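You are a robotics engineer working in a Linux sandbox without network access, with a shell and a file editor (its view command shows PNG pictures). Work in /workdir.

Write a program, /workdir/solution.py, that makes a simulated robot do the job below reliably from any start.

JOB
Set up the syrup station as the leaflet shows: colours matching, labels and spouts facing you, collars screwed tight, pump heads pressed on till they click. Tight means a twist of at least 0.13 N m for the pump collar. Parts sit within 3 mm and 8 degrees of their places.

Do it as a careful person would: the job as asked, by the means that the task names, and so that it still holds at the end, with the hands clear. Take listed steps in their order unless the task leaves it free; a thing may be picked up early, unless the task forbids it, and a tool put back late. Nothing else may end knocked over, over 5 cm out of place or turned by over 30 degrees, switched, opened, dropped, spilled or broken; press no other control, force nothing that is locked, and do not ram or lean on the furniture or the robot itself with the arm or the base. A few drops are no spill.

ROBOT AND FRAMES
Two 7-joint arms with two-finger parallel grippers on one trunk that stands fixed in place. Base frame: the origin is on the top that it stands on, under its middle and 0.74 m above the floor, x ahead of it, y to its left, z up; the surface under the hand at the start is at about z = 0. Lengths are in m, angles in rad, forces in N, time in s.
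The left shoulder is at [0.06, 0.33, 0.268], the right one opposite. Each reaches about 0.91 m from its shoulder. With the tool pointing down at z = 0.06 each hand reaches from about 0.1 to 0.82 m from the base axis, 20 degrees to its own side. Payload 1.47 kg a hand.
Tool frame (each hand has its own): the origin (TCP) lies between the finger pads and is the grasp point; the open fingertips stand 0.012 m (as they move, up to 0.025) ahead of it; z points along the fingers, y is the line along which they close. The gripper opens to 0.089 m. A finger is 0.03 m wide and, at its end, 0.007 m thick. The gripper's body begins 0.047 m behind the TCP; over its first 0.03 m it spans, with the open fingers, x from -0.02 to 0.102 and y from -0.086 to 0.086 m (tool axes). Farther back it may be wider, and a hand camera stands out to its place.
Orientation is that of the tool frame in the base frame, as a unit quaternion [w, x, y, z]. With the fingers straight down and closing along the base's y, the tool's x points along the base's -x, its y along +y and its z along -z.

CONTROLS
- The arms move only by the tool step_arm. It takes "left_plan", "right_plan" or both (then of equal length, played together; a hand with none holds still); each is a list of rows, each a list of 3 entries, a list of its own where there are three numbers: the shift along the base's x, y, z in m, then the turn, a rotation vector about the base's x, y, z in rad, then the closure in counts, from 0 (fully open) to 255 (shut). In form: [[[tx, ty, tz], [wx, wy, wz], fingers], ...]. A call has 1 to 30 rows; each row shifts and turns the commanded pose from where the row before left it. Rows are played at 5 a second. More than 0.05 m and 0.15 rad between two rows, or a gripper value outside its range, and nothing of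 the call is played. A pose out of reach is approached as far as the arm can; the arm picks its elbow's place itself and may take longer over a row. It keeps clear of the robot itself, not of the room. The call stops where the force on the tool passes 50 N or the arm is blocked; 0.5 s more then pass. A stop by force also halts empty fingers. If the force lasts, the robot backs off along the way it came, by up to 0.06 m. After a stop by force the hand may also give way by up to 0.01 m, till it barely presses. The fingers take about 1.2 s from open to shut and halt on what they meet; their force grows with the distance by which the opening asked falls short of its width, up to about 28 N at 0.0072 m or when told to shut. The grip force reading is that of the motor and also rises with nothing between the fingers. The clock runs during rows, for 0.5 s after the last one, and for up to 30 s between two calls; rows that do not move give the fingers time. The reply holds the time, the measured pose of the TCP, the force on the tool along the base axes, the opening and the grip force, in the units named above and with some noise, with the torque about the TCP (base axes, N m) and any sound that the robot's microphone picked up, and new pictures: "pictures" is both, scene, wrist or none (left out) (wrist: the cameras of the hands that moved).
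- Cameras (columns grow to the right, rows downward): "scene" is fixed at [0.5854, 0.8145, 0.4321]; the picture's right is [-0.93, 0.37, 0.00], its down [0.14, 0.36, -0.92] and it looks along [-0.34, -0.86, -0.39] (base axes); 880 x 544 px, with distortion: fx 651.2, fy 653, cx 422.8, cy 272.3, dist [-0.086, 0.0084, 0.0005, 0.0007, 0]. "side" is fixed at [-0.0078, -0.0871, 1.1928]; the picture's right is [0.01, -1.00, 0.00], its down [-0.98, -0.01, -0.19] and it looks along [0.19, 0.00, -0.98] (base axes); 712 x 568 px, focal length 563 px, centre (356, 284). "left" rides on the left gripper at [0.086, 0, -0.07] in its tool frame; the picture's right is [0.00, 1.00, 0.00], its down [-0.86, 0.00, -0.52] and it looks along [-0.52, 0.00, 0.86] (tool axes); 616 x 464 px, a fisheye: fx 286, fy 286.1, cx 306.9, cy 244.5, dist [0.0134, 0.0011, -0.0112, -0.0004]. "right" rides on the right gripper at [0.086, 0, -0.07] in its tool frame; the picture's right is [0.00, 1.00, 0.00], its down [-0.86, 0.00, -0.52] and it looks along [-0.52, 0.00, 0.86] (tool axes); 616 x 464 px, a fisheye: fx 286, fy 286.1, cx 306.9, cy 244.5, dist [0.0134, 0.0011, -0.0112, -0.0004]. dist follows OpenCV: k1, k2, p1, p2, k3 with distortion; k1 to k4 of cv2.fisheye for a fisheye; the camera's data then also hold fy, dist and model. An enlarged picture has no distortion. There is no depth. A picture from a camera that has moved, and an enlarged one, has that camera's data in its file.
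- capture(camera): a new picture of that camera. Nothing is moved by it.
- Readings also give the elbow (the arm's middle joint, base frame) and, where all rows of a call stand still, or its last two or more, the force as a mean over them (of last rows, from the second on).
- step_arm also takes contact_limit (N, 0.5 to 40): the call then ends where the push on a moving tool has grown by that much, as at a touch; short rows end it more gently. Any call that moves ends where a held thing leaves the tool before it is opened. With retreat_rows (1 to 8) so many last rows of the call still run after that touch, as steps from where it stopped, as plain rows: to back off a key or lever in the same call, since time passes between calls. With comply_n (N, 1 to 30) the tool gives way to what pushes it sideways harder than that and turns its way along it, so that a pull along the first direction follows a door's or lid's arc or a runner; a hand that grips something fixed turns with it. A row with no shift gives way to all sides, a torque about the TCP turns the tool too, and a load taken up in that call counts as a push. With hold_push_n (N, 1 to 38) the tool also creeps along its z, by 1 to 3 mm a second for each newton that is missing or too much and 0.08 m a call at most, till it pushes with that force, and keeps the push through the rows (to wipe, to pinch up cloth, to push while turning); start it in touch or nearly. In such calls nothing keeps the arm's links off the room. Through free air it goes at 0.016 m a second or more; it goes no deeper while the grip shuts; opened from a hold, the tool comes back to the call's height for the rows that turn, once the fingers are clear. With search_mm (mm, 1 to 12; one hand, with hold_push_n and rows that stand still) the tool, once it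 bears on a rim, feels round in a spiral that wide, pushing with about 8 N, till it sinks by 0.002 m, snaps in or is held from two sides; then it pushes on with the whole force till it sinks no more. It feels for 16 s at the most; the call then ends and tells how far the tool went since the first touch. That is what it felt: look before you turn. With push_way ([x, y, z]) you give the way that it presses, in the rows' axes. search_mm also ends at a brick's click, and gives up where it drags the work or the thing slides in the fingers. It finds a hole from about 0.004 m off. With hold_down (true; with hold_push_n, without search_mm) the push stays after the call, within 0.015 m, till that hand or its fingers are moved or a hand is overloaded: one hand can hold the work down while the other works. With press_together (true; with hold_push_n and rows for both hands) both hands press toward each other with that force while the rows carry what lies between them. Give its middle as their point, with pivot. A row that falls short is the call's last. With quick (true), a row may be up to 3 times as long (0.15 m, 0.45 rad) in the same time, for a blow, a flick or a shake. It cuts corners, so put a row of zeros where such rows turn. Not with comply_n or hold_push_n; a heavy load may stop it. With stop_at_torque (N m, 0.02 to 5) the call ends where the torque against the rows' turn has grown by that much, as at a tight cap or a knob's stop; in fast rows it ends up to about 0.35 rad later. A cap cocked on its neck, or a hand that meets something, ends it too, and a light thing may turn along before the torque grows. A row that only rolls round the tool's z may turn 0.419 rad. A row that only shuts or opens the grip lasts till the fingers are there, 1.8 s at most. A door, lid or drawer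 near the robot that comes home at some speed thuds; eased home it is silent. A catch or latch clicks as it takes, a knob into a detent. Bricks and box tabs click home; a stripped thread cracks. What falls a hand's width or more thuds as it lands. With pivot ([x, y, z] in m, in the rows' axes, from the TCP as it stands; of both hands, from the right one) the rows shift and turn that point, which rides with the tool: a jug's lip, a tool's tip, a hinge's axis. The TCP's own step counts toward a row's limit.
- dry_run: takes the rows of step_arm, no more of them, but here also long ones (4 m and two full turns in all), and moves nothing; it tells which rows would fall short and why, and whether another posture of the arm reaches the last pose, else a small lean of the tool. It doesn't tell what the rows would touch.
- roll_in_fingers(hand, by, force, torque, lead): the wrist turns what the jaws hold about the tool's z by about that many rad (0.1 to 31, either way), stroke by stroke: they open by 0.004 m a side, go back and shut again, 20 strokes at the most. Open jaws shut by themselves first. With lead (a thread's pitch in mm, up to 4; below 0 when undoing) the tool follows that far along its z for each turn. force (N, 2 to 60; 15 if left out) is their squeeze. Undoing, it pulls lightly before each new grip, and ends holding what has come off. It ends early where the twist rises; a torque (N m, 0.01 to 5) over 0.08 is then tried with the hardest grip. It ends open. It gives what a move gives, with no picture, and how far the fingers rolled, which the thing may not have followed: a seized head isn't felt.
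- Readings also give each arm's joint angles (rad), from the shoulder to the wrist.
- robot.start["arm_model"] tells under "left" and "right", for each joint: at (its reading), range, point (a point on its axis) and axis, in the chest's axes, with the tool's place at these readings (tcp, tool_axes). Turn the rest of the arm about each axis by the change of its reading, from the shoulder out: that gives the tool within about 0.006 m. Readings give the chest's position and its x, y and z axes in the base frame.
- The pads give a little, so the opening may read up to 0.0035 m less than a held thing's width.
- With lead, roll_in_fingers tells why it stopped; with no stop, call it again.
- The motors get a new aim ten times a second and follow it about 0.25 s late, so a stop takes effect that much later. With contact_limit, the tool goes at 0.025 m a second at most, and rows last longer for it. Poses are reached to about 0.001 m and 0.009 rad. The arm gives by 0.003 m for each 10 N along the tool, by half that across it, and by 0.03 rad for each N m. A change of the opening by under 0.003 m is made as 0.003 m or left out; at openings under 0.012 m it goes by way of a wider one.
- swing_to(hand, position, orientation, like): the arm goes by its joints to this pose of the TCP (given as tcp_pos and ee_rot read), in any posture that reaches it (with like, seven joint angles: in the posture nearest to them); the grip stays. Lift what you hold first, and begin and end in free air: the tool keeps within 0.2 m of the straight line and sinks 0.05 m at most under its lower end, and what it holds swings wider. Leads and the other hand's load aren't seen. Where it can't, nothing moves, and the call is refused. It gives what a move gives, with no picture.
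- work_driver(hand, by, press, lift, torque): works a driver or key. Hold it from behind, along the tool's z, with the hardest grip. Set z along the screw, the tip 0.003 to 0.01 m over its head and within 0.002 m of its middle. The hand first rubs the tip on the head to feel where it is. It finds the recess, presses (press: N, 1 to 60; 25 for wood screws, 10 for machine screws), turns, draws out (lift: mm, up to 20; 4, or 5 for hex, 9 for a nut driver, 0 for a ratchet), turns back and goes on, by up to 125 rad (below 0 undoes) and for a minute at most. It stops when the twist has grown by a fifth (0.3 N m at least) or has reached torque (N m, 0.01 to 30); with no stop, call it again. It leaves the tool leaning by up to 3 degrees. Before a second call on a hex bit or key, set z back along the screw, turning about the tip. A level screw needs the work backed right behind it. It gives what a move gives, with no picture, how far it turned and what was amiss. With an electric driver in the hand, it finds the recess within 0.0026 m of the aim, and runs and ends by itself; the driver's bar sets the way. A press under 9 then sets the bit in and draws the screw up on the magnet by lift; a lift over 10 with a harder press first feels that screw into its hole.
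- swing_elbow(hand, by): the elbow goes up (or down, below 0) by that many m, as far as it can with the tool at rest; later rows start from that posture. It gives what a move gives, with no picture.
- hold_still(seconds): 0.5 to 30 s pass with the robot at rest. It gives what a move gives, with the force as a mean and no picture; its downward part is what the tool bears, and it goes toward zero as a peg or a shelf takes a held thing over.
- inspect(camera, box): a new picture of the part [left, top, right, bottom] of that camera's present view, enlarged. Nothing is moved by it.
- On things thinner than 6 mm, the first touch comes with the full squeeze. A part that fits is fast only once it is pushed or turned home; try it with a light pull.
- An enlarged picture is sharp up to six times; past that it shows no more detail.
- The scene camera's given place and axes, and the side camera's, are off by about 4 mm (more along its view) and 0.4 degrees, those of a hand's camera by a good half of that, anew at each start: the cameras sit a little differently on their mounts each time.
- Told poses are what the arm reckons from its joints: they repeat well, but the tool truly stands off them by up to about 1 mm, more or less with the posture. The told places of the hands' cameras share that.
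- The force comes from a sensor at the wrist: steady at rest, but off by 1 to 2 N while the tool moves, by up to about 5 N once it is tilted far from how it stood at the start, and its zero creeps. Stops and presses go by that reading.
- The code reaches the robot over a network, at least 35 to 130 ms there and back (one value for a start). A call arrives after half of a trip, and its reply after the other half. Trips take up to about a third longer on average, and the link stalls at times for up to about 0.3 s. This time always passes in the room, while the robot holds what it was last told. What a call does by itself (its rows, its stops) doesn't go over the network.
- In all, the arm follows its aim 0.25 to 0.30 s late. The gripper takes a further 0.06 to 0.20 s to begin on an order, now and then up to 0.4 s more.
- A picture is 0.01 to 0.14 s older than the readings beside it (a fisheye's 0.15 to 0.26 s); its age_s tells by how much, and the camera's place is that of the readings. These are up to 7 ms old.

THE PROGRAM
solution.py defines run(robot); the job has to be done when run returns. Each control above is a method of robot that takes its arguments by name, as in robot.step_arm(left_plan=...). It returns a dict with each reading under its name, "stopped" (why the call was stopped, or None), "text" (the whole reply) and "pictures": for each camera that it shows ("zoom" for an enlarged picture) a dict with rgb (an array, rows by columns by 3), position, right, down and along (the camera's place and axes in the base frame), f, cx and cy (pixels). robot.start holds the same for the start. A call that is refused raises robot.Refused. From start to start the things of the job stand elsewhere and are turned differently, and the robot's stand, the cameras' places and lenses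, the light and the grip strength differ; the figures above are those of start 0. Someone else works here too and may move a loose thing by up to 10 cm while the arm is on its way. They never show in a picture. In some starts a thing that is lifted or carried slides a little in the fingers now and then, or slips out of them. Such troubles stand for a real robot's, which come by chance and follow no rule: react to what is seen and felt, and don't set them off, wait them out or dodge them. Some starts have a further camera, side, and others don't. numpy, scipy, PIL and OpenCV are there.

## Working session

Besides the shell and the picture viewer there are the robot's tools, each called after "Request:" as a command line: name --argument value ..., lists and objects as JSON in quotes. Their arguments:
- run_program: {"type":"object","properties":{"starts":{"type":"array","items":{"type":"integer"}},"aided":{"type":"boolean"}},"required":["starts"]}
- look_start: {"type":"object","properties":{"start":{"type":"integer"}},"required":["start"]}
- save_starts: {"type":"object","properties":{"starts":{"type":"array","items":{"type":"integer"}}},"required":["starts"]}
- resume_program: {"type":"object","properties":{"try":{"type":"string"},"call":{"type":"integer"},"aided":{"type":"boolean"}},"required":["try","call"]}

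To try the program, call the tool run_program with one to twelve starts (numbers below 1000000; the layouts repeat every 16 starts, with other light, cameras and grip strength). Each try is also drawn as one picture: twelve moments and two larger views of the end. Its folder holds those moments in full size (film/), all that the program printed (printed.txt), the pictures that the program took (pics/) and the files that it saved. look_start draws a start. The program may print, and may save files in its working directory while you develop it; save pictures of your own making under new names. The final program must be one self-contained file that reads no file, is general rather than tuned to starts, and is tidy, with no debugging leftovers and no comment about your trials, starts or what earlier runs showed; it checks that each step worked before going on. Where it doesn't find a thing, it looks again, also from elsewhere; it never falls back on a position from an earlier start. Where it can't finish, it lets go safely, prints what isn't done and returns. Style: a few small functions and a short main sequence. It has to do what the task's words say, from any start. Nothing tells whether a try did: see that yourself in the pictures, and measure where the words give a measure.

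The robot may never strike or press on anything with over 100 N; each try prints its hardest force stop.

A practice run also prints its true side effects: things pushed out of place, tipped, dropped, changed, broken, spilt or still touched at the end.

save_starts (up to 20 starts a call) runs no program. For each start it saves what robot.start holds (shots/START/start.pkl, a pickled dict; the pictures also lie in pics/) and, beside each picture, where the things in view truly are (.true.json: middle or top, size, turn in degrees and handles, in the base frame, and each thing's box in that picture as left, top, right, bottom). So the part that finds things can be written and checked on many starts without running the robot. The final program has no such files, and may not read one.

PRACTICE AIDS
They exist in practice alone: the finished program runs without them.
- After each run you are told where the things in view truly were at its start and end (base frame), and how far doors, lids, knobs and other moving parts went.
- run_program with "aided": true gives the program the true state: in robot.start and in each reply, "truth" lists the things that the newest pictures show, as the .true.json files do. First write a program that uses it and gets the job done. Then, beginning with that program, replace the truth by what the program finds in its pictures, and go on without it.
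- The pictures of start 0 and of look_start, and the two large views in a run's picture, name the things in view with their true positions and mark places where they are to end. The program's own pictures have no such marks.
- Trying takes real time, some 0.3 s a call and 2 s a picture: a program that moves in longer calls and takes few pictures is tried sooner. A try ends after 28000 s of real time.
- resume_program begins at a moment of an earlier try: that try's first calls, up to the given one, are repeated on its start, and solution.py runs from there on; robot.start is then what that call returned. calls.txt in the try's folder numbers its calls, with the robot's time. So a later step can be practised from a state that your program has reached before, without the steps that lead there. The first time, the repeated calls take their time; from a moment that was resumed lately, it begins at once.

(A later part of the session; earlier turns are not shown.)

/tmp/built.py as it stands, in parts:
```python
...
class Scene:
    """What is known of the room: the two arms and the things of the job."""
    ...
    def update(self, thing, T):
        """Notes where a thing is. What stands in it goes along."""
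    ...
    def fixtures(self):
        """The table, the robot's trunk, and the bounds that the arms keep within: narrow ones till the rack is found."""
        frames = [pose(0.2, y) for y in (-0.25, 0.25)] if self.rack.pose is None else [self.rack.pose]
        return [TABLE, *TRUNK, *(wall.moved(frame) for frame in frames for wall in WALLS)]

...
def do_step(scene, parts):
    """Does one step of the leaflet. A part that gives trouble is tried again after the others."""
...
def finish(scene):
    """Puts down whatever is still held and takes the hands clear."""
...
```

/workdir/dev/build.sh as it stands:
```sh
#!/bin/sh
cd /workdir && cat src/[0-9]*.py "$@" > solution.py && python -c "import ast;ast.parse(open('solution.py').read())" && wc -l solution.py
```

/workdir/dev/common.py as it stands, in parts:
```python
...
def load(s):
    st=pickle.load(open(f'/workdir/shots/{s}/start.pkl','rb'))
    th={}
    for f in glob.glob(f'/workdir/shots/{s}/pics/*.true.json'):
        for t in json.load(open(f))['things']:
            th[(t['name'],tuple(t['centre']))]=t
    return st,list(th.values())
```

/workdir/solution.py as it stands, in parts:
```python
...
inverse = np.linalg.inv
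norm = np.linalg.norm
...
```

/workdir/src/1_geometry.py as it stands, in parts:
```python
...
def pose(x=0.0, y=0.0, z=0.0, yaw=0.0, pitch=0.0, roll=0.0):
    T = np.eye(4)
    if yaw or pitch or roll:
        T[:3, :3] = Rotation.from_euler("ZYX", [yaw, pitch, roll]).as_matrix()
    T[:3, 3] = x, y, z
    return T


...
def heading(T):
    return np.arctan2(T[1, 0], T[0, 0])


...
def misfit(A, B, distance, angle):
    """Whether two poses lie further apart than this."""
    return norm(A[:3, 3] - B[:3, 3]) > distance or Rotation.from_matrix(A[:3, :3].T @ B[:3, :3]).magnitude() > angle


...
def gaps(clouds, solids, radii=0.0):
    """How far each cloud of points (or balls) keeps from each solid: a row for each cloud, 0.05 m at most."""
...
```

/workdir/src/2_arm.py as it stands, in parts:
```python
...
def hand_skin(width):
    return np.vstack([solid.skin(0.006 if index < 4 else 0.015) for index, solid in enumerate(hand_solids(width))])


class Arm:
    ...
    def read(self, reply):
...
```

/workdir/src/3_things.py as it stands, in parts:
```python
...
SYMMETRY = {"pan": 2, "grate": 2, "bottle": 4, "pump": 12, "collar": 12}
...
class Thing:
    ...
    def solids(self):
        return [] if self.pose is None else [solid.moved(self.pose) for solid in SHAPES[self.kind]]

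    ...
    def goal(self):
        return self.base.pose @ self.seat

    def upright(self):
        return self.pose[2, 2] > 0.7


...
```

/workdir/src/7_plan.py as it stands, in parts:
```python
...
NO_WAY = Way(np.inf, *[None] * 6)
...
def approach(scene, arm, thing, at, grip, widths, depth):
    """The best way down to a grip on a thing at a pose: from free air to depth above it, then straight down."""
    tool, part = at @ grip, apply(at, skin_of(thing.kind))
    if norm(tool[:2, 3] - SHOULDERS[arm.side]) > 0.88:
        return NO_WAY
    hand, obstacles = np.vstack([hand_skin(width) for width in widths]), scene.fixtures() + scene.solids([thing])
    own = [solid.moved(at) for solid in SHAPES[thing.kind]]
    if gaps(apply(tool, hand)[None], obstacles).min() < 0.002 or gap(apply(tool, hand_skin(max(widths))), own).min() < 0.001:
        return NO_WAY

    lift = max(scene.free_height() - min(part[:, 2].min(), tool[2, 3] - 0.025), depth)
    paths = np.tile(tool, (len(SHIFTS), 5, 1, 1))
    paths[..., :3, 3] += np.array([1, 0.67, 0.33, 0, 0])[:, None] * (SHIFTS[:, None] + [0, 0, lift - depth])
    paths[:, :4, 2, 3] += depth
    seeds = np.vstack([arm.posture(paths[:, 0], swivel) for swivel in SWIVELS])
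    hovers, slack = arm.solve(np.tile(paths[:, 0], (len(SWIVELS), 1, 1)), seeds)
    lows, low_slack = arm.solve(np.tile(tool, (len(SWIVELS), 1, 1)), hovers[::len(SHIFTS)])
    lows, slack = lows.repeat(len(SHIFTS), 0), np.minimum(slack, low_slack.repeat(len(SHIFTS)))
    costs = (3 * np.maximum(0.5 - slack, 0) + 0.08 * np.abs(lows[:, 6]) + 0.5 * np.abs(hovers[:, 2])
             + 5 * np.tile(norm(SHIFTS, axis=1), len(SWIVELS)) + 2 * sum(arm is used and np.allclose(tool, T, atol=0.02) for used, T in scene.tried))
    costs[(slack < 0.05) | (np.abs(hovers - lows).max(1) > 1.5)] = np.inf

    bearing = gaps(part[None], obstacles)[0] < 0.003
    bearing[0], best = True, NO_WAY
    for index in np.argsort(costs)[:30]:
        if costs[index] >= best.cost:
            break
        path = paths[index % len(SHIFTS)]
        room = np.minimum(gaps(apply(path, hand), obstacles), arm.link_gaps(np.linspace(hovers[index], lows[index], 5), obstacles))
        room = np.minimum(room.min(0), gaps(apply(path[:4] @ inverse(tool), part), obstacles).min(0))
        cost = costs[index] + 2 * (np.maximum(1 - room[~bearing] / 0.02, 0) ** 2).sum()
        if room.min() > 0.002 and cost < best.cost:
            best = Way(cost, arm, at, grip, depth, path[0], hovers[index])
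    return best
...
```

View /workdir/start0/pics/000_side.png

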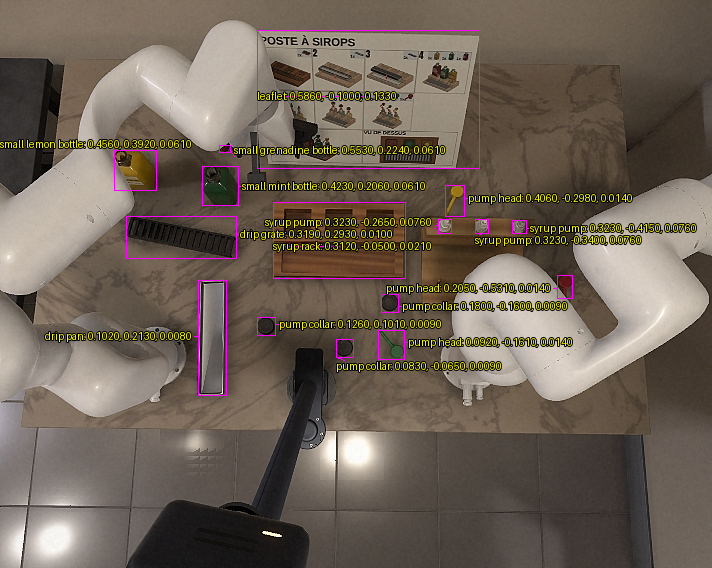

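View /workdir/start0/pics/000_scene.png

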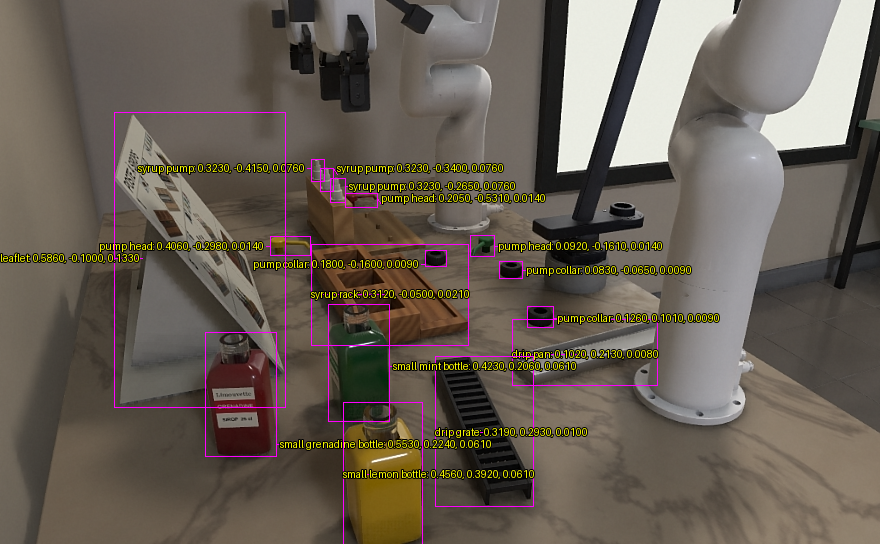

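```bash
cd /workdir && ls runs/014_start16 runs/014_start16/pics | head -40; head -12 runs/014_start16/calls.txt; df -h /workdir /tmp | cat; du -sh runs; cat dev/t_survey.py | head -70; cat runs/014_start16/pics/$(ls runs/014_start16/pics | grep zoom | grep json | head -1)
```

```text
runs/014_start16:
calls.txt
film
film.png
pics
printed.txt
solution.py
survey.pkl

runs/014_start16/pics:
000_left.json
000_left.png
000_right.json
000_right.png
000_scene.json
000_scene.png
000_side.json
000_side.png
008_left.json
008_left.png
009_zoom.json
009_zoom.png
014_left.json
014_left.png
015_zoom.json
015_zoom.png
018_left.json
018_left.png
020_zoom.json
020_zoom.png
025_left.json
025_left.png
026_zoom.json
026_zoom.png
027_zoom.json
027_zoom.png
028_zoom.json
028_zoom.png
029_zoom.json
029_zoom.png
1 2.5 s swing_to
2 5.0 s swing_to
3 7.5 s swing_to
4 10.1 s swing_to
5 11.2 s hold_still
6 11.3 s capture
7 11.4 s inspect
8 15.0 s swing_to
9 17.7 s swing_to
10 18.8 s hold_still
11 18.9 s capture
12 19.0 s inspect
Filesystem      Size  Used Avail Use% Mounted on
/dev/vda        252G  2.5G   79G   3% /
/dev/vda        252G  2.5G   79G   3% /
925M	runs
import pickle,time
KIND={'syrup rack':'rack','pump stand':'stand','leaflet':'leaflet','drip pan':'pan','drip grate':'grate','syrup pump':'pump','pump collar':'collar','pump head':'head'}
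def true_pose(t):
    k=KIND.get(t['name'],'bottle');T=pose(*t['centre'][:2],t['foot_top_z'][0],np.radians(t['yaw']+90))
    if k=='head': T=T@pose(0.0225)
    if k=='pump': T=T@pose(z=0.088)
    return k,T
def run(robot):
    S=Scene(robot);truth={};log=[]
    def note(r):
        for t in r.get('truth',[]): truth[(t['name'],tuple(np.round(t['centre'],2)))]=t
    def sync():
        for th in S.things: th.pose=None
        for t in truth.values():
            k,T=true_pose(t)
            free=[th for th in S.things if th.kind==k and th.pose is None]
            if free: free[0].pose=T
    note(robot.start);sync()
    if S.rack.pose is None:
        for a in S.arms: note(robot.capture(camera=a.side))
        note(robot.capture(camera='scene'));sync()
        if S.rack.pose is None:
            ps=np.mean([th.pose[:3,3] for th in S.things if th.kind=='pump'],0);S.rack.pose=pose(ps[0]-0.01,ps[1]+0.3);print('guess rack')
    rack=S.rack.pose
    zoomed={}
    def shoot(a,tag,only=None):
        a.settle();r=robot.capture(camera=a.side);note(r);sync()
        if S.rack.pose is None: S.rack.pose=rack
        p=r['pictures'][a.side];v=View(p,a.tool@a.mount,S.blinds(a))
        rec=dict(tag=tag,side=a.side,pic=p,tool=a.tool,joints=[b.joints for b in S.arms],tools=[b.tool for b in S.arms],width=a.width,zooms=[])
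        for th in S.things:
            if th.pose is None or th.kind=='leaflet' or (only and th.kind not in only): continue
            sk=skin_of(th.solids());key=(th.kind,tuple(th.pose[:2,3].round(2)))
            if not only and zoomed.get(key,0)>=(1 if th.kind in('pump','stand','rack') else 2): continue
            if v.shows(sk,S.solids([th,S.stand,S.rack])).mean()<0.85 or norm(th.middle()-v.eye)>0.62: continue
            u=v.project(sk);c=(u.min(0)+u.max(0))/2;h=max((u.max(0)-u.min(0)).max()*0.55+8,40)
            b=np.clip(np.r_[c-h,c+h],0,np.tile(v.size,2))
            z=robot.inspect(camera=a.side,box=[int(x) for x in b])['pictures']['zoom'];zoomed[key]=zoomed.get(key,0)+1
            rec['zooms'].append((th.kind,th.pose,z))
        log.append(rec);return v
    cells=apply(rack,np.array([(u,w,0.02) for u in np.arange(-0.5,0.33,0.04) for w in np.arange(-0.68,0.69,0.04)]))
    cells=cells[gap(cells,MAST+COLUMNS)>0.015];weight=np.ones(len(cells))
    def cover(v): return v.shows(cells,[s for th in S.things if th.kind in('bottle','stand','leaflet') for s in th.solids()])&(norm(cells-v.eye,axis=1)<0.6)
    for a in S.arms:
        t0=time.process_time()
        park(S,S.other(a))
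        J,T=viewpoints(S,a);trunk=MAST+COLUMNS
        sk=apply(S.rack.pose,np.array([(u,w,0.04) for u in(-.08,0,.08) for w in(-.14,0,.14)]))
        views=[View(a.lens,t@a.mount,trunk+[s.moved(t) for s in hand_solids(OPEN)[:-2]]) for t in T]
        good=np.array([v.shows(sk).mean()-norm(v.eye-S.rack.middle()) for v in views])
        yaws=np.array([heading(t) for t in T])
        for i in range(3):
            k=good.argmax();good=good-0.5*np.maximum(np.cos(yaws-yaws[k])+0.3,0)
            travel(S,a,J[k]);v=shoot(a,'cal',('rack',));weight[cover(v)]*=0.3
        C=np.array([cover(v) for v in views]);mine=(cells[:,1]*np.sign(SHOULDERS[a.side][1])>-0.1)
        for i in range(4):
            k=(C@(weight*mine)).argmax()
            travel(S,a,J[k]);v=shoot(a,'survey');weight[cover(v)]*=0.15
    print('unseen',(weight==1).mean(),'things',len(truth),'zoomed',len(zoomed))
    pickle.dump(dict(log=log,truth=list(truth.values()),start=robot.start),open('survey.pkl','wb'))
{"position": [0.2943, -0.06, 0.4303], "right": [-0.0038, 1.0, 0.004], "down": [0.8544, 0.0011, 0.5196], "along": [0.5196, 0.0055, -0.8544], "f": 489.5, "cx": 293.8, "cy": 634.0, "age_s": 0.245}
```

```bash
cd /workdir && python - <<'E'
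import re
p='src/3_things.py';s=open(p).read()
s=s.replace('''    def upright(self):
        return self.pose[2, 2] > 0.7
''','''    def bases(self):
        return [self.base, *self.base.bases()] if self.base else []

    def upright(self):
        return self.pose[2, 2] > 0.7
''')
open(p,'w').write(s)
p='src/7_plan.py';s=open(p).read()
s=s.replace('''    hand, obstacles = np.vstack([hand_skin(width) for width in widths]), scene.fixtures() + scene.solids([thing])
    own =''','''    nest = [] if misfit(at, thing.goal(), 0.02, np.pi) else thing.bases()
    hand, strangers = np.vstack([hand_skin(width) for width in widths]), scene.fixtures() + scene.solids([thing, *nest])
    obstacles = strangers + [solid for base in nest for solid in base.solids()]
    own =''')
s=s.replace('''    bearing = gaps(part[None], obstacles)[0] < 0.003
    bearing[0], best = True, NO_WAY
''','''    bearing = gaps(part[None], obstacles)[0] < 0.003
    bearing[0] = bearing[len(strangers):] = True
    best = NO_WAY
''')
open(p,'w').write(s)
E
cat > dev/harness.py <<'E'


# ======================================================== DEV HARNESS
import pickle, time, hashlib, traceback, base64, sys
np.set_printoptions(precision=1, suppress=True, linewidth=200)
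KIND={'syrup rack':'rack','pump stand':'stand','leaflet':'leaflet','drip pan':'pan','drip grate':'grate','syrup pump':'pump','pump collar':'collar','pump head':'head'}
H=dict(calls=0,time=0,truth=[],fits=[],states={},scene=None,events=[])
def true_pose(t):
    k=KIND.get(t['name'],'bottle');T=pose(*t['centre'][:2],t['foot_top_z'][0],np.radians(t['yaw']+90))
    if k=='head': T=T@pose(0.0225)
    if k=='pump': T=T@pose(z=0.088)
    return k,T
def log(*a): print(f"[{H['calls']} {H['time']:.0f}s]",*a)
def off_truth(thing,T):
    c=[(norm(U[:3,3]-T[:3,3]),U,t) for t in H['truth'] for k,U in [true_pose(t)] if k==thing.kind]
    if not c: return 'no truth'
    d,U,t=min(c,key=lambda x:x[0]);n=SYMMETRY.get(thing.kind,1);a=(heading(T)-heading(U)+np.pi/n)%(2*np.pi/n)-np.pi/n
    return f"err {(T-U)[:3,3]*1e3} "+(f"{np.degrees(a):.1f}deg " if n<12 else '')+(f"tilt {t['tilt']}" if t['tilt'] else '')+(' !!' if d>.003 and thing.kind!='leaflet' else '')
class Proxy:
    def __init__(s,r,start): s._r=r;s.start=start;s.Refused=r.Refused
    def __getattr__(s,name):
        f=getattr(s._r,name)
        def call(**k):
            H['calls']+=1
            try: r=f(**k)
            except s._r.Refused as e: log('REFUSED',name,str(e)[:200]);raise
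            H['time']=r.get('time',H['time'])
            if name=='capture' and 'truth' in r: H['truth']=r['truth']
            if r.get('stopped') or 'heard' in r or 'out of reach' in r['text'] or name=='dry_run' and 'every row' not in r['text']:
                log(name,'stopped:',r.get('stopped'),'heard:',r.get('heard'),[np.array(r[a+'_contact_force']) for a in('left','right') if a+'_plan' in k and a+'_contact_force' in r],r['text'][:300] if name=='dry_run' or 'out of reach' in r['text'] else '')
            return r
        return call
def flat_solids(ss): return [(s.low,s.high,s.radius,s.at,s.profile) for s in ss]
def flat_view(v): return dict(pic={k:x for k,x in v.picture.items() if k!='rgb'},key=hashlib.md5(np.ascontiguousarray(v.picture['rgb']).tobytes()).hexdigest(),camera=v.camera,mount=v.mount,blinds=flat_solids(v.blinds))
_fit=fit
def fit(views,thing,start,freedom,others=(),pivot=None,slop=np.zeros(6)):
    r=_fit(views,thing,start,freedom,others,pivot,slop);who=[sys._getframe(i).f_code.co_name for i in range(1,7)]
    H['fits'].append(dict(call=H['calls'],who=who,kind=thing.kind,colour=thing.colour,placed=thing.placed,views=[flat_view(v) for v in views],start=start,freedom=freedom,others=flat_solids(others),pivot=pivot,slop=slop,result=r,truth=H['truth']))
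    H['last']=r
    return r
_photograph=photograph
def photograph(scene,arm):
    v=_photograph(scene,arm);H['events'].append(dict(call=H['calls'],view=flat_view(v),truth=H['truth'],who=sys._getframe(1).f_code.co_name,state=state_of(scene)));return v
_match=match
def match(*a,**k):
    H['match']=_match(*a,**k);return H['match']
_locate=locate
def locate(scene,arm,view,thing,T,*a,**k):
    ok=_locate(scene,arm,view,thing,T,*a,**k);U,share=H['match'][:2]
    log(' ',sys._getframe(1).f_code.co_name,'locate',arm.side[0],thing,'ok' if ok else 'NO',f'{share:.2f} at',U[:3,3]*1e3,'moved',(U-T)[:3,3]*1e3,off_truth(thing,U));return ok
_measure_load=measure_load
def measure_load(scene,arm,view,*a,**k):
    G=arm.grasp
    try: return _measure_load(scene,arm,view,*a,**k)
    finally:
        U,share,_=H['last'];log('  load',arm.load,f'{share:.2f} shift',(arm.grasp-G)[:3,3]*1e3,'turn',np.degrees(Rotation.from_matrix(arm.grasp[:3,:3]@G[:3,:3].T).as_rotvec()),'width %.1f'%(arm.width*1e3),off_truth(arm.load,U))
def traced(name,before=None,after=None):
    f=globals()[name]
    def g(*a,**k):
        if before: log(name,before(*a,**k))
        t=time.process_time();r=f(*a,**k)
        if after: log(name,'->',after(r,*a,**k),'cpu %.1f'%(time.process_time()-t))
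        return r
    globals()[name]=g
def way_text(w):
    if w.cost==np.inf: return 'NONE'
    T=w.at@w.grip;return f"{w.arm.side[0]} c{w.cost:.1f} pitch{np.degrees(np.arccos(min(1,-T[2,2]))):.0f} sw{w.joints[2]:.1f} sh{norm(w.hover[:2,3]-T[:2,3])*100:.0f} at {T[:3,3]*1e3}"
def state_of(S):
    ix=lambda t:None if t is None else S.things.index(t)
    return dict(things=[{k:(list(v) if k=='faces' else v.copy() if isinstance(v,np.ndarray) else v) for k,v in vars(t).items() if k not in('base',)} for t in S.things],active=S.arms.index(S.active),
                arms=[dict(load=ix(a.load),**{k:getattr(a,k) for k in('closure','grasp','aim','mount','mount_error','tool','joints','width')}) for a in S.arms])
_advance=advance
def advance(scene,part):
    H['scene']=scene;H['states'][H['calls']]=state_of(scene);log('==== advance',part,scene.things.index(part),'cpu %.0f'%time.process_time())
    if STOP and STOP(scene,part): raise KeyboardInterrupt
    return _advance(scene,part)
traced('go_over',lambda S,t,w,*a,**k:f'{t} {way_text(w)}')
traced('choose_view',None,lambda r,S,*a,**k:f'{S.active.side} {S.active.tool[:3,3]*1e3} yaw {np.degrees(heading(S.active.tool)):.0f}')
traced('calibrate',None,lambda r,S,a:f"{a.side} share {H['last'][1]:.2f} mount {a.mount_error[:3,3]*1e3} {Rotation.from_matrix(a.mount_error[:3,:3]).as_rotvec()*1e3} rack {off_truth(S.rack,S.rack.pose)}")
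traced('read_label',None,lambda r,S,a,v,b:f"{b} faces {len(b.faces)} found {b.found} "+(str([round(np.degrees(heading(inverse(true_pose(t)[1])@b.pose))) for t in H['truth'] if 'bottle' in t['name'] and norm(np.array(t['centre'][:2])-b.pose[:2,3])<.02]) if not b.faces else ''))
traced('grip',None,lambda r,a,t,h:f'width {a.width*1e3:.1f}')
traced('seat',None,lambda r,S,w,*a:f"{r if isinstance(r,(bool,np.bool_)) else r[0]} force {w.arm.force} part {w.arm.load.pose[:3,3]*1e3} goal {w.arm.load.goal()[:3,3]*1e3}")
STOP=None;RESUME=None
_run=run
def run(robot):
    start=robot.start
    if RESUME:
        saved=pickle.loads(base64.b64decode(RESUME));start=dict(saved['start'],**{k:v for k,v in robot.start.items() if k!='pictures'});H['calls']=saved['call']
    P=Proxy(robot,start);H['truth']=start.get('truth',[])
    keep={k:v for k,v in start.items() if k!='pictures'};keep['pictures']={c:dict(p,rgb=np.zeros_like(p['rgb'])[:,:,:0]) for c,p in start['pictures'].items() if c in('left','right')}
    try:
        if not RESUME: return _run(P)
        S=Scene(P);st=saved['state'];S.active=S.arms[st['active']]
        for t,d in zip(S.things,st['things']): vars(t).update(d)
        for a,d in zip(S.arms,st['arms']): vars(a).update(d);a.load=None if d['load'] is None else S.things[d['load']]
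        try:
            for parts in S.steps: do_step(S,parts)
        except Failed as e: print('Stopped:',e)
        finish(S);print('left',[str(p) for ps in S.steps for p in ps if not p.done])
    except KeyboardInterrupt: log('stop asked')
    except Exception: print(traceback.format_exc()[-1200:])
    finally:
        pickle.dump(dict(fits=H['fits'],events=H['events'],states=H['states'],start=keep),open('log.pkl','wb'));log('end cpu %.0f'%time.process_time())
E
cat > dev/resume.py <<'E'
"""usage: resume.py RUN CALL  -> /tmp/resume.py (append after harness)"""
import sys,pickle,base64
d=pickle.load(open(f'/workdir/runs/{sys.argv[1]}/log.pkl','rb'));c=int(sys.argv[2])
open('/tmp/resume.py','w').write('RESUME=%r\n'%base64.b64encode(pickle.dumps(dict(start=d['start'],call=c,state=d['states'][c]))))
E
export OMP_NUM_THREADS=1 OPENBLAS_NUM_THREADS=1
cd dev && (timeout 500 python t_plan.py 1 0 > /tmp/p0.txt 2>&1 & timeout 500 python t_plan.py 0 8 11 > /tmp/p8.txt 2>&1; wait); cat /tmp/p0.txt /tmp/p8.txt
```

```text
0 time 25 swings 86 path 80
  pan           [0.1  0.21]  | pick r c1.0 p0 sw0.0 sh5 put r c0.0 p0 sw0.0 sh0  1s
  grate         [0.32 0.29]  | pick r c0.4 p0 sw0.0 sh5 put r c0.1 p0 sw0.0 sh0  2s
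  red bottle    [0.55 0.22]  | pick l c0.4 p0 sw0.0 sh0 put l c0.1 p0 sw0.0 sh0  0s
  green bottle  [0.42 0.21]  | pick l c0.2 p0 sw0.0 sh0 put l c0.1 p0 sw0.0 sh0  0s
  yellow bottle [0.46 0.39]  | pick l c0.2 p0 sw0.0 sh0 put l c0.0 p0 sw0.0 sh0  0s
  pump          [ 0.32 -0.27]  | pick l c0.3 p0 sw0.0 sh5 put l c0.0 p0 sw0.0 sh0  1s
  pump          [ 0.32 -0.34]  | pick r c0.9 p0 sw0.0 sh0 put r c0.0 p0 sw0.0 sh0  2s
  pump          [ 0.32 -0.42]  | pick r c0.6 p0 sw0.0 sh0 put r c0.0 p0 sw0.0 sh0  1s
  collar        [ 0.18 -0.16]  | pick l c0.3 p0 sw0.0 sh0 put l c0.0 p0 sw0.0 sh0 | work r c0.0 p0 sw0.0 sh0  2s
  collar        [0.13 0.1 ]  | pick r c0.0 p0 sw0.0 sh0 put r c0.0 p0 sw0.0 sh0 | work l c0.0 p0 sw0.0 sh0  5s
  collar        [ 0.08 -0.07]  | pick l c0.9 p20 sw0.0 sh0 put l c0.0 p20 sw0.0 sh0 | work l c0.0 p0 sw0.0 sh0  3s
  red head      [ 0.23 -0.53]  | pick r c1.2 p20 sw0.0 sh0 put r c0.1 p20 sw0.0 sh0 | work r c0.0 p0 sw0.0 sh0  3s
  green head    [ 0.07 -0.18]  | pick l c0.4 p0 sw0.0 sh0 put l c0.1 p0 sw0.0 sh0 | work l c0.0 p0 sw0.0 sh0  2s
  yellow head   [ 0.43 -0.31]  | pick r c0.3 p0 sw0.0 sh0 put r c0.0 p0 sw0.0 sh0 | work l c0.0 p0 sw0.0 sh0  1s
8 time 54 swings 85 path 83
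  pan           [0.02 0.55]  | pick l c3.2 p40 sw0.0 sh0 put l c0.9 p40 sw0.0 sh5  7s
  grate         [0.27 0.48]  | pick l c3.6 p20 sw0.0 sh0 put l c1.4 p20 sw0.0 sh5  8s
  collar        [0.28 0.07]  | pick r c3.7 p20 sw0.0 sh0 put r c0.0 p20 sw0.0 sh0 | work r c0.0 p0 sw0.0 sh0  8s
11 time 54 swings 99 path 77
  pan           [0.09 0.03]  | pick l c3.7 p20 sw0.0 sh5 put l c1.0 p20 sw0.0 sh5  11s
  green head    [ 0.09 -0.44]  | pick r c5.5 p40 sw0.0 sh5 put r c1.8 p40 sw-0.5 sh5 NOTRAVEL | work l c0.0 p0 sw0.0 sh0  4s
  yellow head   [ 0.33 -0.35]  | pick l c5.9 p20 sw1.0 sh5 put l c1.4 p20 sw0.0 sh5 | work r c0.5 p0 sw0.0 sh0  5s
```

```bash
cd /workdir; echo "STOP=lambda S,p: p.kind=='grate'" > /tmp/stop.py; dev/build.sh dev/harness.py /tmp/stop.py
export OMP_NUM_THREADS=1 OPENBLAS_NUM_THREADS=1; cd dev; nohup python t_plan.py 0 1 2 3 4 5 6 7 9 10 12 13 14 15 > /tmp/p1.txt 2>&1 &
```

```text
1355 solution.py
```

Request:
run_program --starts '[0,14,3]' --aided true

```text
start 0: the program ran to its end; ended at 220 s after 156 calls; force stops 0; side effects: none; picture: runs/015_start0/film.png
truly, at the start (base frame, m): drip pan middle [0.102, 0.213, 0.008], turned -178.0 degrees; drip grate middle [0.319, 0.293, 0.01], turned -101.0 degrees; small grenadine bottle middle [0.553, 0.224, 0.061], turned 163.0 degrees; syrup pump middle [0.323, -0.265, 0.076], turned -90.0 degrees; small mint bottle middle [0.423, 0.206, 0.061], turned 90.0 degrees; syrup pump middle [0.323, -0.34, 0.076], turned -90.0 degrees; small lemon bottle middle [0.456, 0.392, 0.061], turned -92.0 degrees; syrup pump middle [0.323, -0.415, 0.076], turned -90.0 degrees; pump collar middle [0.18, -0.16, 0.009], turned -141.0 degrees; pump head middle [0.205, -0.531, 0.014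], turned -93.0 degrees; pump collar middle [0.126, 0.101, 0.009], turned 134.0 degrees; pump head middle [0.092, -0.161, 0.014], turned 129.0 degrees; pump collar middle [0.083, -0.065, 0.009], turned -30.0 degrees; pump head middle [0.406, -0.298, 0.014], turned -115.0 degrees; syrup rack middle [0.312, -0.05, 0.021], turned -90.0 degrees; leaflet middle [0.586, -0.1, 0.133], turned -91.0 degrees
truly, at the end (base frame, m): drip pan middle [0.102, 0.213, 0.008], turned -178.0 degrees; drip grate middle [0.319, 0.293, 0.01], turned -101.0 degrees; small grenadine bottle middle [0.553, 0.224, 0.061], turned 163.0 degrees; syrup pump middle [0.323, -0.265, 0.076], turned -90.0 degrees; small mint bottle middle [0.423, 0.206, 0.061], turned 90.0 degrees; syrup pump middle [0.323, -0.34, 0.076], turned -90.0 degrees; small lemon bottle middle [0.456, 0.392, 0.061], turned -92.0 degrees; syrup pump middle [0.323, -0.415, 0.076], turned -90.0 degrees; pump collar middle [0.18, -0.16, 0.009], turned -141.0 degrees; pump head middle [0.205, -0.531, 0.014], turned -93.0 degrees; pump collar middle [0.126, 0.101, 0.009], turned 134.0 degrees; pump head middle [0.092, -0.161, 0.014], turned 129.0 degrees; pump collar middle [0.083, -0.065, 0.009], turned -30.0 degrees; pump head middle [0.406, -0.298, 0.014], turned -115.0 degrees
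gain: there is no way to the pan
[123 166s] ==== advance pan 7 cpu 31
[123 166s] go_over pan r c1.1 pitch0 sw0.0 sh0 at [141.9 190.9  33.9]
[125 168s] REFUSED swing_to it found no way there; nothing moved
[126 168s] REFUSED swing_to it found no way there; nothing moved
[127 168s] REFUSED swing_to it found no way there; nothing moved
Trying again: there is no way to the pan
[127 168s] ==== advance pan 7 cpu 32
[127 168s] go_over pan r c1.2 pitch0 sw0.0 sh5 at [ 62.  186.9  33.9]
[130 173s] dry_run stopped: None heard: None [] right hand would fall short: row 4, 5, 6, 7 (row 4: the arm would meet the robot's body; short by 0.007 m and 0.0 rad; no clear posture reaches the last pose from here; it does with the tool turned by [0.262, 0.017, 0.0] rad about the base axes)
Trying again: the right hand can't get down to the pan
[130 173s] ==== advance pan 7 cpu 33
[130 173s] go_over pan r c1.2 pitch0 sw0.0 sh0 at [141.9 190.9  33.9]
[133 179s] REFUSED swing_to it found no way there; nothing moved
[134 179s] REFUSED swing_to it found no way there; nothing moved
[136 180s] REFUSED swing_to it found no way there; nothing moved
Trying again: there is no way to the pan
[136 180s] ==== advance pan 7 cpu 36
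[136 180s] go_over pan r c1.5 pitch0 sw0.0 sh5 at [ 32.1 185.4  33.9]
[140 189s] dry_run stopped: None heard: None [] right hand would fall short: row 5 (row 5: the arm would meet the robot's body; short by 0.019 m and 0.0 rad; no clear posture reaches the last pose from here; it does with the tool turned by [0.262, 0.017, 0.0] rad about the base axes)
Trying again: the right hand can't get down to the pan
[140 189s] ==== advance pan 7 cpu 41
[140 189s] go_over pan r c1.6 pitch20 sw0.0 sh0 at [175.3 241.6  37.6]
[143 198s] REFUSED swing_to it found no way there; nothing moved
[145 199s] REFUSED swing_to it found no way there; nothing moved
[147 200s] REFUSED swing_to it found no way there; nothing moved
Trying again: there is no way to the pan
[147 200s] ==== advance pan 7 cpu 47
[147 200s] go_over pan r c1.6 pitch0 sw0.0 sh0 at [171.9 192.4  33.9]
[150 210s] REFUSED swing_to it found no way there; nothing moved
[151 210s] REFUSED swing_to it found no way there; nothing moved
[152 210s] REFUSED swing_to it found no way there; nothing moved
Trying again: there is no way to the pan
Stopped: giving up on the pan
Not done: pan, grate, red bottle, green bottle, yellow bottle, pump, pump, pump, collar, collar, collar, red head, green head, yellow head
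[156 220s] end cpu 52

start 14: the program ran to its end; ended at 102 s after 89 calls; force stops 0; side effects: none; picture: runs/015_start14/film.png
truly, at the start (base frame, m): drip pan middle [0.068, 0.554, 0.008], turned -113.0 degrees; drip grate middle [0.26, 0.564, 0.01], turned -88.0 degrees; small grenadine bottle middle [0.393, 0.516, 0.061], turned 130.0 degrees; syrup pump middle [0.323, 0.035, 0.076], turned -90.0 degrees; small mint bottle middle [0.455, 0.407, 0.061], turned 165.0 degrees; syrup pump middle [0.323, -0.04, 0.076], turned -90.0 degrees; small lemon bottle middle [0.527, 0.63, 0.061], turned 99.0 degrees; syrup pump middle [0.323, -0.115, 0.076], turned -90.0 degrees; pump collar middle [0.463, 0.233, 0.009], turned 97.0 degrees; pump head middle [0.198, -0.041, 0.024], turned 142.0 degrees; pump collar middle [0.108, 0.216, 0.009], turned 105.0 degrees; pump head middle [0.082, -0.072, 0.014], turned 36.0 degrees; pump collar middle [0.114, 0.108, 0.009], turned -128.0 degrees; pump head middle [0.442, 0.108, 0.014], turned 27.0 degrees; leaflet middle [0.611, 0.146, 0.133], turned -90.0 degrees; pump stand middle [0.258, -0.04, 0.05], turned -90.0 degrees
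truly, at the end (base frame, m): drip pan middle [0.068, 0.554, 0.008], turned -113.0 degrees; drip grate middle [0.26, 0.564, 0.01], turned -88.0 degrees; small grenadine bottle middle [0.393, 0.516, 0.061], turned 130.0 degrees; syrup pump middle [0.323, 0.035, 0.076], turned -90.0 degrees; small mint bottle middle [0.455, 0.407, 0.061], turned 165.0 degrees; syrup pump middle [0.323, -0.04, 0.076], turned -90.0 degrees; small lemon bottle middle [0.527, 0.63, 0.061], turned 99.0 degrees; syrup pump middle [0.323, -0.115, 0.076], turned -90.0 degrees; pump collar middle [0.463, 0.233, 0.009], turned 97.0 degrees; pump head middle [0.198, -0.041, 0.024], turned 142.0 degrees; pump collar middle [0.108, 0.216, 0.009], turned 105.0 degrees; pump head middle [0.082, -0.072, 0.014], turned 36.0 degrees; pump collar middle [0.114, 0.108, 0.009], turned -128.0 degrees; pump head middle [0.442, 0.108, 0.014], turned 27.0 degrees
65s] choose_view -> left [261.  659.1 360.2] yaw 90 cpu 0.6
[59 66s]   scan locate l red bottle ok 0.71 at [393.5 514.9   0. ] moved [0.1 0.3 0. ] err [ 0.5 -1.1  0. ] -2.6deg 
[60 66s] read_label -> red bottle faces 3 found True  cpu 0.0
[61 66s]   scan locate l grate ok 0.52 at [262.9 570.3   0. ] moved [1.2 6.  0. ] err [2.9 6.3 0. ] -1.9deg  !!
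[62 66s]   scan locate l pan ok 0.56 at [264.2 565.1   0. ] moved [ 1.5 -0.9  0. ] err [196.2  11.1   0. ] 24.6deg  !!
[65 76s] choose_view -> left [380.4  61.4 360.1] yaw -0 cpu 1.1
[68 77s] read_label -> red bottle faces 0 found True [-3] cpu 0.0
[69 77s]   scan locate l green bottle ok 0.65 at [457.  407.6   0. ] moved [0.6 0.7 0. ] err [2.  0.6 0. ] 4.2deg 
[70 77s] read_label -> green bottle faces 3 found True  cpu 0.0
[72 83s] choose_view -> left [380.4 539.1 360.2] yaw 135 cpu 0.8
[75 84s] read_label -> green bottle faces 0 found True [-86] cpu 0.0
[76 84s]   scan locate l yellow bottle ok 0.85 at [528.5 630.1   0. ] moved [0.  0.1 0. ] err [1.5 0.1 0. ] 0.1deg 
[77 84s] read_label -> yellow bottle faces 3 found True  cpu 0.0
[79 90s] choose_view -> left [499.2 420.5 360.1] yaw 45 cpu 0.9
[82 91s] read_label -> yellow bottle faces 2 found True  cpu 0.0
[84 94s] choose_view -> left [378.6 661.5 359.4] yaw 90 cpu 0.6
[87 96s] read_label -> yellow bottle faces 0 found True [0] cpu 0.0
[87 96s] go_over pan NONE
Trying again: there is no room to handle the pan
[87 96s] ==== advance pan 7 cpu 19
[87 96s] go_over pan NONE
Trying again: there is no room to handle the pan
[87 96s] ==== advance pan 7 cpu 19
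[87 96s] go_over pan NONE
Trying again: there is no room to handle the pan
[87 96s] ==== advance pan 7 cpu 19
[87 96s] go_over pan NONE
Trying again: there is no room to handle the pan
[87 96s] ==== advance pan 7 cpu 20
[87 96s] go_over pan NONE
Trying again: there is no room to handle the pan
[87 96s] ==== advance pan 7 cpu 20
[87 96s] go_over pan NONE
Trying again: there is no room to handle the pan
[87 96s] ==== advance pan 7 cpu 20
[87 96s] go_over pan NONE
Trying again: there is no room to handle the pan
[87 96s] ==== advance pan 7 cpu 20
[87 96s] go_over pan NONE
Trying again: there is no room to handle the pan
[87 96s] ==== advance pan 7 cpu 21
[87 96s] go_over pan NONE
Trying again: there is no room to handle the pan
Stopped: giving up on the pan
Not done: pan, grate, red bottle, green bottle, yellow bottle, pump, pump, pump, collar, collar, collar, red head, green head, yellow head
[89 102s] end cpu 21

start 3: the program ran to its end; ended at 259 s after 179 calls; force stops 0; side effects: none; picture: runs/015_start3/film.png
truly, at the start (base frame, m): drip pan middle [0.193, 0.282, 0.008], turned -91.0 degrees; drip grate middle [0.3, 0.341, 0.01], turned -100.0 degrees; small grenadine bottle middle [0.416, 0.273, 0.061], turned 19.0 degrees; syrup pump middle [0.356, -0.214, 0.076], turned -92.0 degrees; small mint bottle middle [0.039, 0.106, 0.061], turned -15.0 degrees; syrup pump middle [0.353, -0.289, 0.076], turned -92.0 degrees; small lemon bottle middle [0.548, 0.407, 0.061], turned 117.0 degrees; syrup pump middle [0.35, -0.364, 0.076], turned -92.0 degrees; pump collar middle [0.138, 0.016, 0.009], turned 52.0 degrees; pump head middle [0.362, -0.461, 0.014], turned -58.0 degrees; pump collar middle [0.432, -0.187, 0.009], turned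 36.0 degrees; pump head middle [0.244, -0.262, 0.024], turned -78.0 degrees; pump collar middle [0.172, 0.095, 0.009], turned 30.0 degrees; pump head middle [0.464, 0.078, 0.014], turned 148.0 degrees; pump stand middle [0.288, -0.286, 0.05], turned -92.0 degrees; syrup rack middle [0.312, 0.0, 0.021], turned -90.0 degrees
truly, at the end (base frame, m): drip pan middle [0.461, -0.38, 0.008], turned 90.0 degrees; drip grate middle [0.3, 0.341, 0.01], turned -100.0 degrees; small grenadine bottle middle [0.416, 0.273, 0.061], turned 19.0 degrees; syrup pump middle [0.356, -0.214, 0.076], turned -92.0 degrees; small mint bottle middle [0.039, 0.106, 0.061], turned -15.0 degrees; syrup pump middle [0.353, -0.289, 0.076], turned -92.0 degrees; small lemon bottle middle [0.548, 0.407, 0.061], turned 117.0 degrees; syrup pump middle [0.35, -0.364, 0.076], turned -92.0 degrees; pump collar middle [0.138, 0.016, 0.009], turned 52.0 degrees; pump head middle [0.362, -0.461, 0.014], turned -58.0 degrees; pump collar middle [0.432, -0.187, 0.009], turned 36.0 degrees; pump head middle [0.244, -0.262, 0.024], turned -78.0 degrees; pump collar middle [0.172, 0.095, 0.009], turned 30.0 degrees; pump head middle [0.464, 0.078, 0.014], turned 148.0 degrees
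ing moved
[106 140s] REFUSED swing_to it found no way there; nothing moved
[107 140s] REFUSED swing_to it found no way there; nothing moved
Trying again: there is no way to the pan
[107 140s] ==== advance pan 7 cpu 29
[107 140s] go_over pan r c1.4 pitch0 sw-0.5 sh5 at [219.2 240.8  33.9]
[117 156s]   reach locate r pan ok 0.89 at [192.4 282.4   0. ] moved [-2.9  1.3  0. ] err [-0.6  0.4  0. ] 0.3deg 
[121 162s] grip -> width 2.9 cpu 0.0
[123 165s] go_over pan r c0.0 pitch0 sw0.0 sh0 at [242.8  39.6  43.9]
[132 180s]   load pan 0.67 shift [ 0.9 -1.  -4.9] turn [-0.2 -0.   0.1] width 2.9 err [-0.8  0.5  6.8] -0.5deg tilt 1 !!
[132 180s]   seat locate r rack ok 0.68 at [312.    0.2   0. ] moved [0.9 0.8 0. ] err [0.  0.2 0. ] -0.1deg 
[135 182s]   load pan 0.72 shift [-0.2  0.1 -0.4] turn [-0.  -0.1 -0. ] width 2.9 err [-0.9  1.4  7.2] 0.1deg tilt 1 !!
[135 182s]   seat locate r rack ok 0.75 at [311.9   0.2   0. ] moved [-0.2  0.   0. ] err [-0.1  0.2  0. ] -0.1deg 
[138 187s] step_arm stopped: stopped in row 5 (right hand): the force on the tool changed by as much as was asked; the commanded pose now lies on the row's line, as far along as the tool got heard: None [array([-0.6,  0.1,  1. ])] 
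[138 187s] seat -> False force [-0.6  0.1  1. ] part [268.3   0.8  15.7] goal [267.9   0.2  10. ] cpu 0.3
Trying again: the pan did not go into its place
[140 190s] ==== advance pan 7 cpu 32
[140 190s] go_over pan r c0.7 pitch0 sw0.0 sh0 at [ 483.5 -419.2   28.8]
Trying again: no longer in its place: red head
[145 197s] ==== advance pan 7 cpu 33
[150 208s] choose_view -> right [ 260.2 -180.   359.9] yaw 180 cpu 0.6
[155 218s] choose_view -> right [379.9 180.  359.6] yaw 0 cpu 0.6
[160 226s] choose_view -> right [ 259.7 -420.   359.8] yaw -90 cpu 0.6
[163 228s]   scan locate r red head ok 0.87 at [ 382.6 -448.6    0. ] moved [-0.4 -0.2  0. ] err [1.5 0.5 0. ] -0.4deg 
[163 228s] go_over pan r c2.1 pitch0 sw0.0 sh0 at [ 436.5 -340.8   28.8]
[170 239s]   load pan 0.59 shift [ 0.9 -0.2  9.2] turn [0.1 4.1 0.1] width 3.2 err [-0.4  1.2 12.8] -0.1deg tilt 5 !!
[173 248s] step_arm stopped: stopped in row 6 (right hand): the force on the tool changed by as much as was asked; the commanded pose now lies on the row's line, as far along as the tool got heard: None [array([-0.6,  0.1, -0.5])] 
Stopped: giving up on the pan
Not done: pan, grate, red bottle, green bottle, yellow bottle, pump, pump, pump, collar, collar, collar, red head, green head, yellow head
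[179 259s] end cpu 42
```

```bash
cd /workdir && cat /tmp/p1.txt; head -70 runs/015_start0/printed.txt | cut -c1-210; ls runs/015_start0; tail -3 runs/015_start0/calls.txt
```

```text
1 time 25 swings 73 path 69

2 time 53 swings 88 path 71
  collar        [ 0.14 -0.28]  | pick l c4.9 p40 sw0.0 sh5 put l c0.1 p40 sw0.0 sh0 | work l c0.0 p0 sw0.0 sh0  5s
  red head      [ 0.3  -0.59]  | pick r c6.1 p40 sw0.0 sh0 stage r c0.2 p40 sw0.0 sh0 | pick r c0.1 p0 sw0.0 sh0 put r c0.0 p0 sw0.0 sh0 | work l c0.0 p0 sw0.0 sh0  2s
  green head    [ 0.09 -0.47]  | pick r c3.6 p40 sw0.0 sh0 put r c1.3 p40 sw0.0 sh0 | work r c0.0 p0 sw0.0 sh0  3s
3 time 34 swings 84 path 85
  pan           [0.19 0.28]  | pick r c0.8 p0 sw0.0 sh0 NOTRAVEL put r c0.3 p0 sw0.0 sh0  1s
4 time 48 swings 74 path 75
  collar        [ 0.43 -0.05]  | pick r c3.0 p40 sw0.0 sh0 put r c0.1 p40 sw0.0 sh0 | work r c0.0 p0 sw0.0 sh0  10s
  yellow head   [ 0.2  -0.23]  | pick l c0.2 p0 sw0.0 sh0 FLIPPED | work l c0.0 p0 sw0.0 sh0  1s
5 time 28 swings 66 path 56

6 time 39 swings 82 path 75

7 time 27 swings 88 path 86
  yellow bottle [0.08 0.2 ]  | pick r c5.2 p40 sw0.0 sh5 put r c2.7 p40 sw-0.5 sh0 NOTRAVEL  3s
9 time 41 swings 78 path 68

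10 time 27 swings 71 path 64

12 time 43 swings 77 path 72
  collar        [0.38 0.07]  | pick r c3.6 p20 sw0.0 sh0 put r c0.0 p20 sw0.0 sh0 | work r c0.0 p0 sw0.0 sh0  5s
13 time 38 swings 69 path 51
  pan           [0.2  0.57]  | pick l c3.4 p20 sw0.0 sh0 put l c0.5 p20 sw0.0 sh0  13s
  green head    [0.1  0.24]  | pick l c5.1 p40 sw0.0 sh5 put l c0.0 p40 sw0.0 sh0 | work l c0.0 p0 sw0.0 sh0  4s
14 time 42 swings 66 path 60

[5 3s]   scan locate l rack ok 0.80 at [309.7 -48.6   0. ] moved [ 0.1 -0.2  0. ] err [-2.3  1.4  0. ] 0.0deg 
[7 8s] choose_view -> left [380.7 -58.5 360.2] yaw -180 cpu 0.3
[11 9s]   scan locate l leaflet ok 0.61 at [586.2 -98.2   0. ] moved [ 0.8 -0.1  0. ] err [0.2 1.8 0. ] 0.2deg 
[12 9s]   scan locate l stand ok 0.90 at [ 254.9 -339.1    0. ] moved [-0.5 -0.7  0. ] no truth
[14 17s] choose_view -> left [260.3 -59.4 360.3] yaw 0 cpu 0.1
[18 21s] choose_view -> left [260.1 -59.9 360.2] yaw 90 cpu 0.1
[21 22s] calibrate -> left share 0.93 mount [-0.5  1.4  3.7] [ 2.6 -0.4 -2.1] rack err [-0.3  1.7  0. ] 0.2deg  cpu 1.8
[26 36s] choose_view -> right [379.6 -60.  359.8] yaw 180 cpu 0.3
[32 45s] choose_view -> right [260.  -59.8 359.8] yaw 0 cpu 0.1
[37 50s] choose_view -> right [260.3 -59.9 359.4] yaw 90 cpu 0.1
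[40 52s] calibrate -> right share 0.92 mount [-0.8 -1.  -2.8] [3.4 3.9 2.4] rack err [-0.5  0.2  0. ] 0.2deg  cpu 1.1
[40 52s] ==== advance pan 7 cpu 4
[43 53s]   scan locate r pan NO 0.27 at [ 251.6 -196.2    0. ] moved [-3.1  0.7  0. ] err [ 149.6 -409.2    0. ] -1.9deg  !!
[44 53s]   scan locate r pan NO 0.26 at [ 147.7 -411.2    0. ] moved [ 1.7 -1.   0. ] err [  45.7 -624.2    0. ] 88.0deg  !!
[45 53s]   scan locate r pan NO 0.42 at [ 458.3 -132.5    0. ] moved [-0.4 -6.1  0. ] err [ 356.3 -345.5    0. ] 87.3deg  !!
[46 53s]   scan locate r pan NO 0.25 at [461.7 -10.4   0. ] moved [1.4 0.2 0. ] err [ 359.7 -223.4    0. ] 87.3deg  !!
[47 53s]   scan locate r green head ok 0.91 at [  73.2 -176.5    0. ] moved [-0.4 -0.6  0. ] err [-1.4 -1.3  0. ] 0.2deg 
[48 53s]   scan locate r yellow head ok 0.94 at [ 426.9 -308.2    0. ] moved [ 0.4 -0.4  0. ] err [ 0.5 -0.7  0. ] 0.7deg 
[49 53s]   scan locate r collar ok 0.87 at [ 80.8 -66.2   0. ] moved [ 0.1 -0.   0. ] err [-2.2 -1.2  0. ] 
[50 53s]   scan locate r collar ok 0.95 at [ 178.8 -161.3    0. ] moved [0.2 0.2 0. ] err [-1.2 -1.3  0. ] 
[51 53s]   scan locate r collar ok 0.77 at [124.1 101.2   0. ] moved [ 0.5 -0.2  0. ] err [-1.9  0.2  0. ] 
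[53 66s] choose_view -> right [260.1 179.9 360.4] yaw -45 cpu 0.6
[56 68s]   scan locate r red bottle ok 0.79 at [554.1 225.8   0. ] moved [ 0.4 -0.   0. ] err [1.1 1.8 0. ] 0.4deg 
[57 68s] read_label -> red bottle faces 2 found True  cpu 0.0
[58 68s]   scan locate r green bottle ok 0.55 at [422.8 207.2   0. ] moved [-0.6 -0.2  0. ] err [-0.2  1.2  0. ] 0.4deg 
[58 68s] read_label -> green bottle faces 4 found True  cpu 0.0
[59 68s]   scan locate r yellow bottle ok 0.81 at [456. 395.   0.] moved [0.  0.6 0. ] err [0. 3. 0.] -1.9deg 
[60 68s] read_label -> yellow bottle faces 4 found True  cpu 0.0
[61 68s]   scan locate r grate ok 0.73 at [321.2 293.8   0. ] moved [ 1.5 -0.8  0. ] err [2.2 0.8 0. ] 0.3deg 
[62 68s]   scan locate r pan ok 0.98 at [100.8 213.4   0. ] moved [-2.6  2.9  0. ] err [-1.2  0.4  0. ] 0.9deg 
[67 83s] choose_view -> left [259.5 419.6 359.7] yaw 90 cpu 1.9
[70 84s] read_label -> red bottle faces 0 found True [-90] cpu 0.0
[71 84s] read_label -> green bottle faces 2 found True  cpu 0.0
[72 84s] read_label -> yellow bottle faces 0 found True [-2] cpu 0.0
[74 91s] choose_view -> left [499.7  60.6 359.5] yaw -0 cpu 0.9
[77 92s] read_label -> green bottle faces 0 found False [-180] cpu 0.0
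[81 102s] choose_view -> right [ 260.2 -420.1  359.5] yaw -90 cpu 0.7
[84 104s]   scan locate r red head ok 1.00 at [ 227.  -532.7    0. ] moved [-0.1 -0.2  0. ] err [-0.5 -0.5  0. ] 0.1deg 
[86 110s] choose_view -> right [ 380.1 -419.6  359.8] yaw -90 cpu 0.7
[91 118s] choose_view -> right [139.6  59.2 360.2] yaw -45 cpu 0.7
[94 119s]   scan locate r green bottle NO 0.39 at [423.5 208.6   0. ] moved [ 0.6 -0.2  0. ] err [0.5 2.6 0. ] 20.5deg 
[98 130s] choose_view -> left [380.3 419.6 359.6] yaw 90 cpu 0.7
[101 131s]   scan locate l green bottle ok 0.59 at [422.2 205.3   0. ] moved [0.8 0.3 0. ] err [-0.8 -0.7  0. ] 2.0deg 
[102 131s] read_label -> green bottle faces 3 found True  cpu 0.0
[104 136s] choose_view -> left [499.5  57.8 360. ] yaw -0 cpu 1.2
[107 137s] read_label -> green bottle faces 0 found True [-178] cpu 0.0
[107 137s] go_over pan r c1.0 pitch0 sw0.0 sh5 at [ 62.  186.9  33.9]
[114 153s] dry_run stopped: None heard: None [] right hand would fall short: row 4, 5, 6, 7 (row 4: the arm would meet the robot's body; short by 0.007 m and 0.0 rad; no clear posture reaches the last pose from
Trying again: the right hand can't get down to the pan
[114 153s] ==== advance pan 7 cpu 29
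[114 153s] go_over pan r c1.0 pitch0 sw0.0 sh5 at [ 32.1 185.4  33.9]
[117 158s] dry_run stopped: None heard: None [] right hand would fall short: row 5 (row 5: the arm would meet the robot's body; short by 0.019 m and 0.0 rad; no clear posture reaches the last pose from here; it
Trying again: the right hand can't get down to the pan
[117 158s] ==== advance pan 7 cpu 30
[117 158s] go_over pan r c1.1 pitch0 sw0.0 sh0 at [169.5 241.3  33.9]
[120 165s] REFUSED swing_to it found no way there; nothing moved
[122 166s] REFUSED swing_to it found no way there; nothing moved
[123 166s] REFUSED swing_to it found no way there; nothing moved
Trying again: there is no way to the pan
[123 166s] ==== advance pan 7 cpu 31
[123 166s] go_over pan r c1.1 pitch0 sw0.0 sh0 at [141.9 190.9  33.9]
[125 168s] REFUSED swing_to it found no way there; nothing moved
[126 168s] REFUSED swing_to it found no way there; nothing moved
[127 168s] REFUSED swing_to it found no way there; nothing moved
Trying again: there is no way to the pan
[127 168s] ==== advance pan 7 cpu 32
[127 168s] go_over pan r c1.2 pitch0 sw0.0 sh5 at [ 62.  186.9  33.9]
[130 173s] dry_run stopped: None heard: None [] right hand would fall short: row 4, 5, 6, 7 (row 4: the arm would meet the robot's body; short by 0.007 m and 0.0 rad; no clear posture reaches the last pose from
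Trying again: the right hand can't get down to the pan
[130 173s] ==== advance pan 7 cpu 33
calls.txt
film
film.png
log.pkl
pics
printed.txt
solution.py
139 215.5 s swing_to
140 218.2 s swing_to
141 219.7 s swing_to
```

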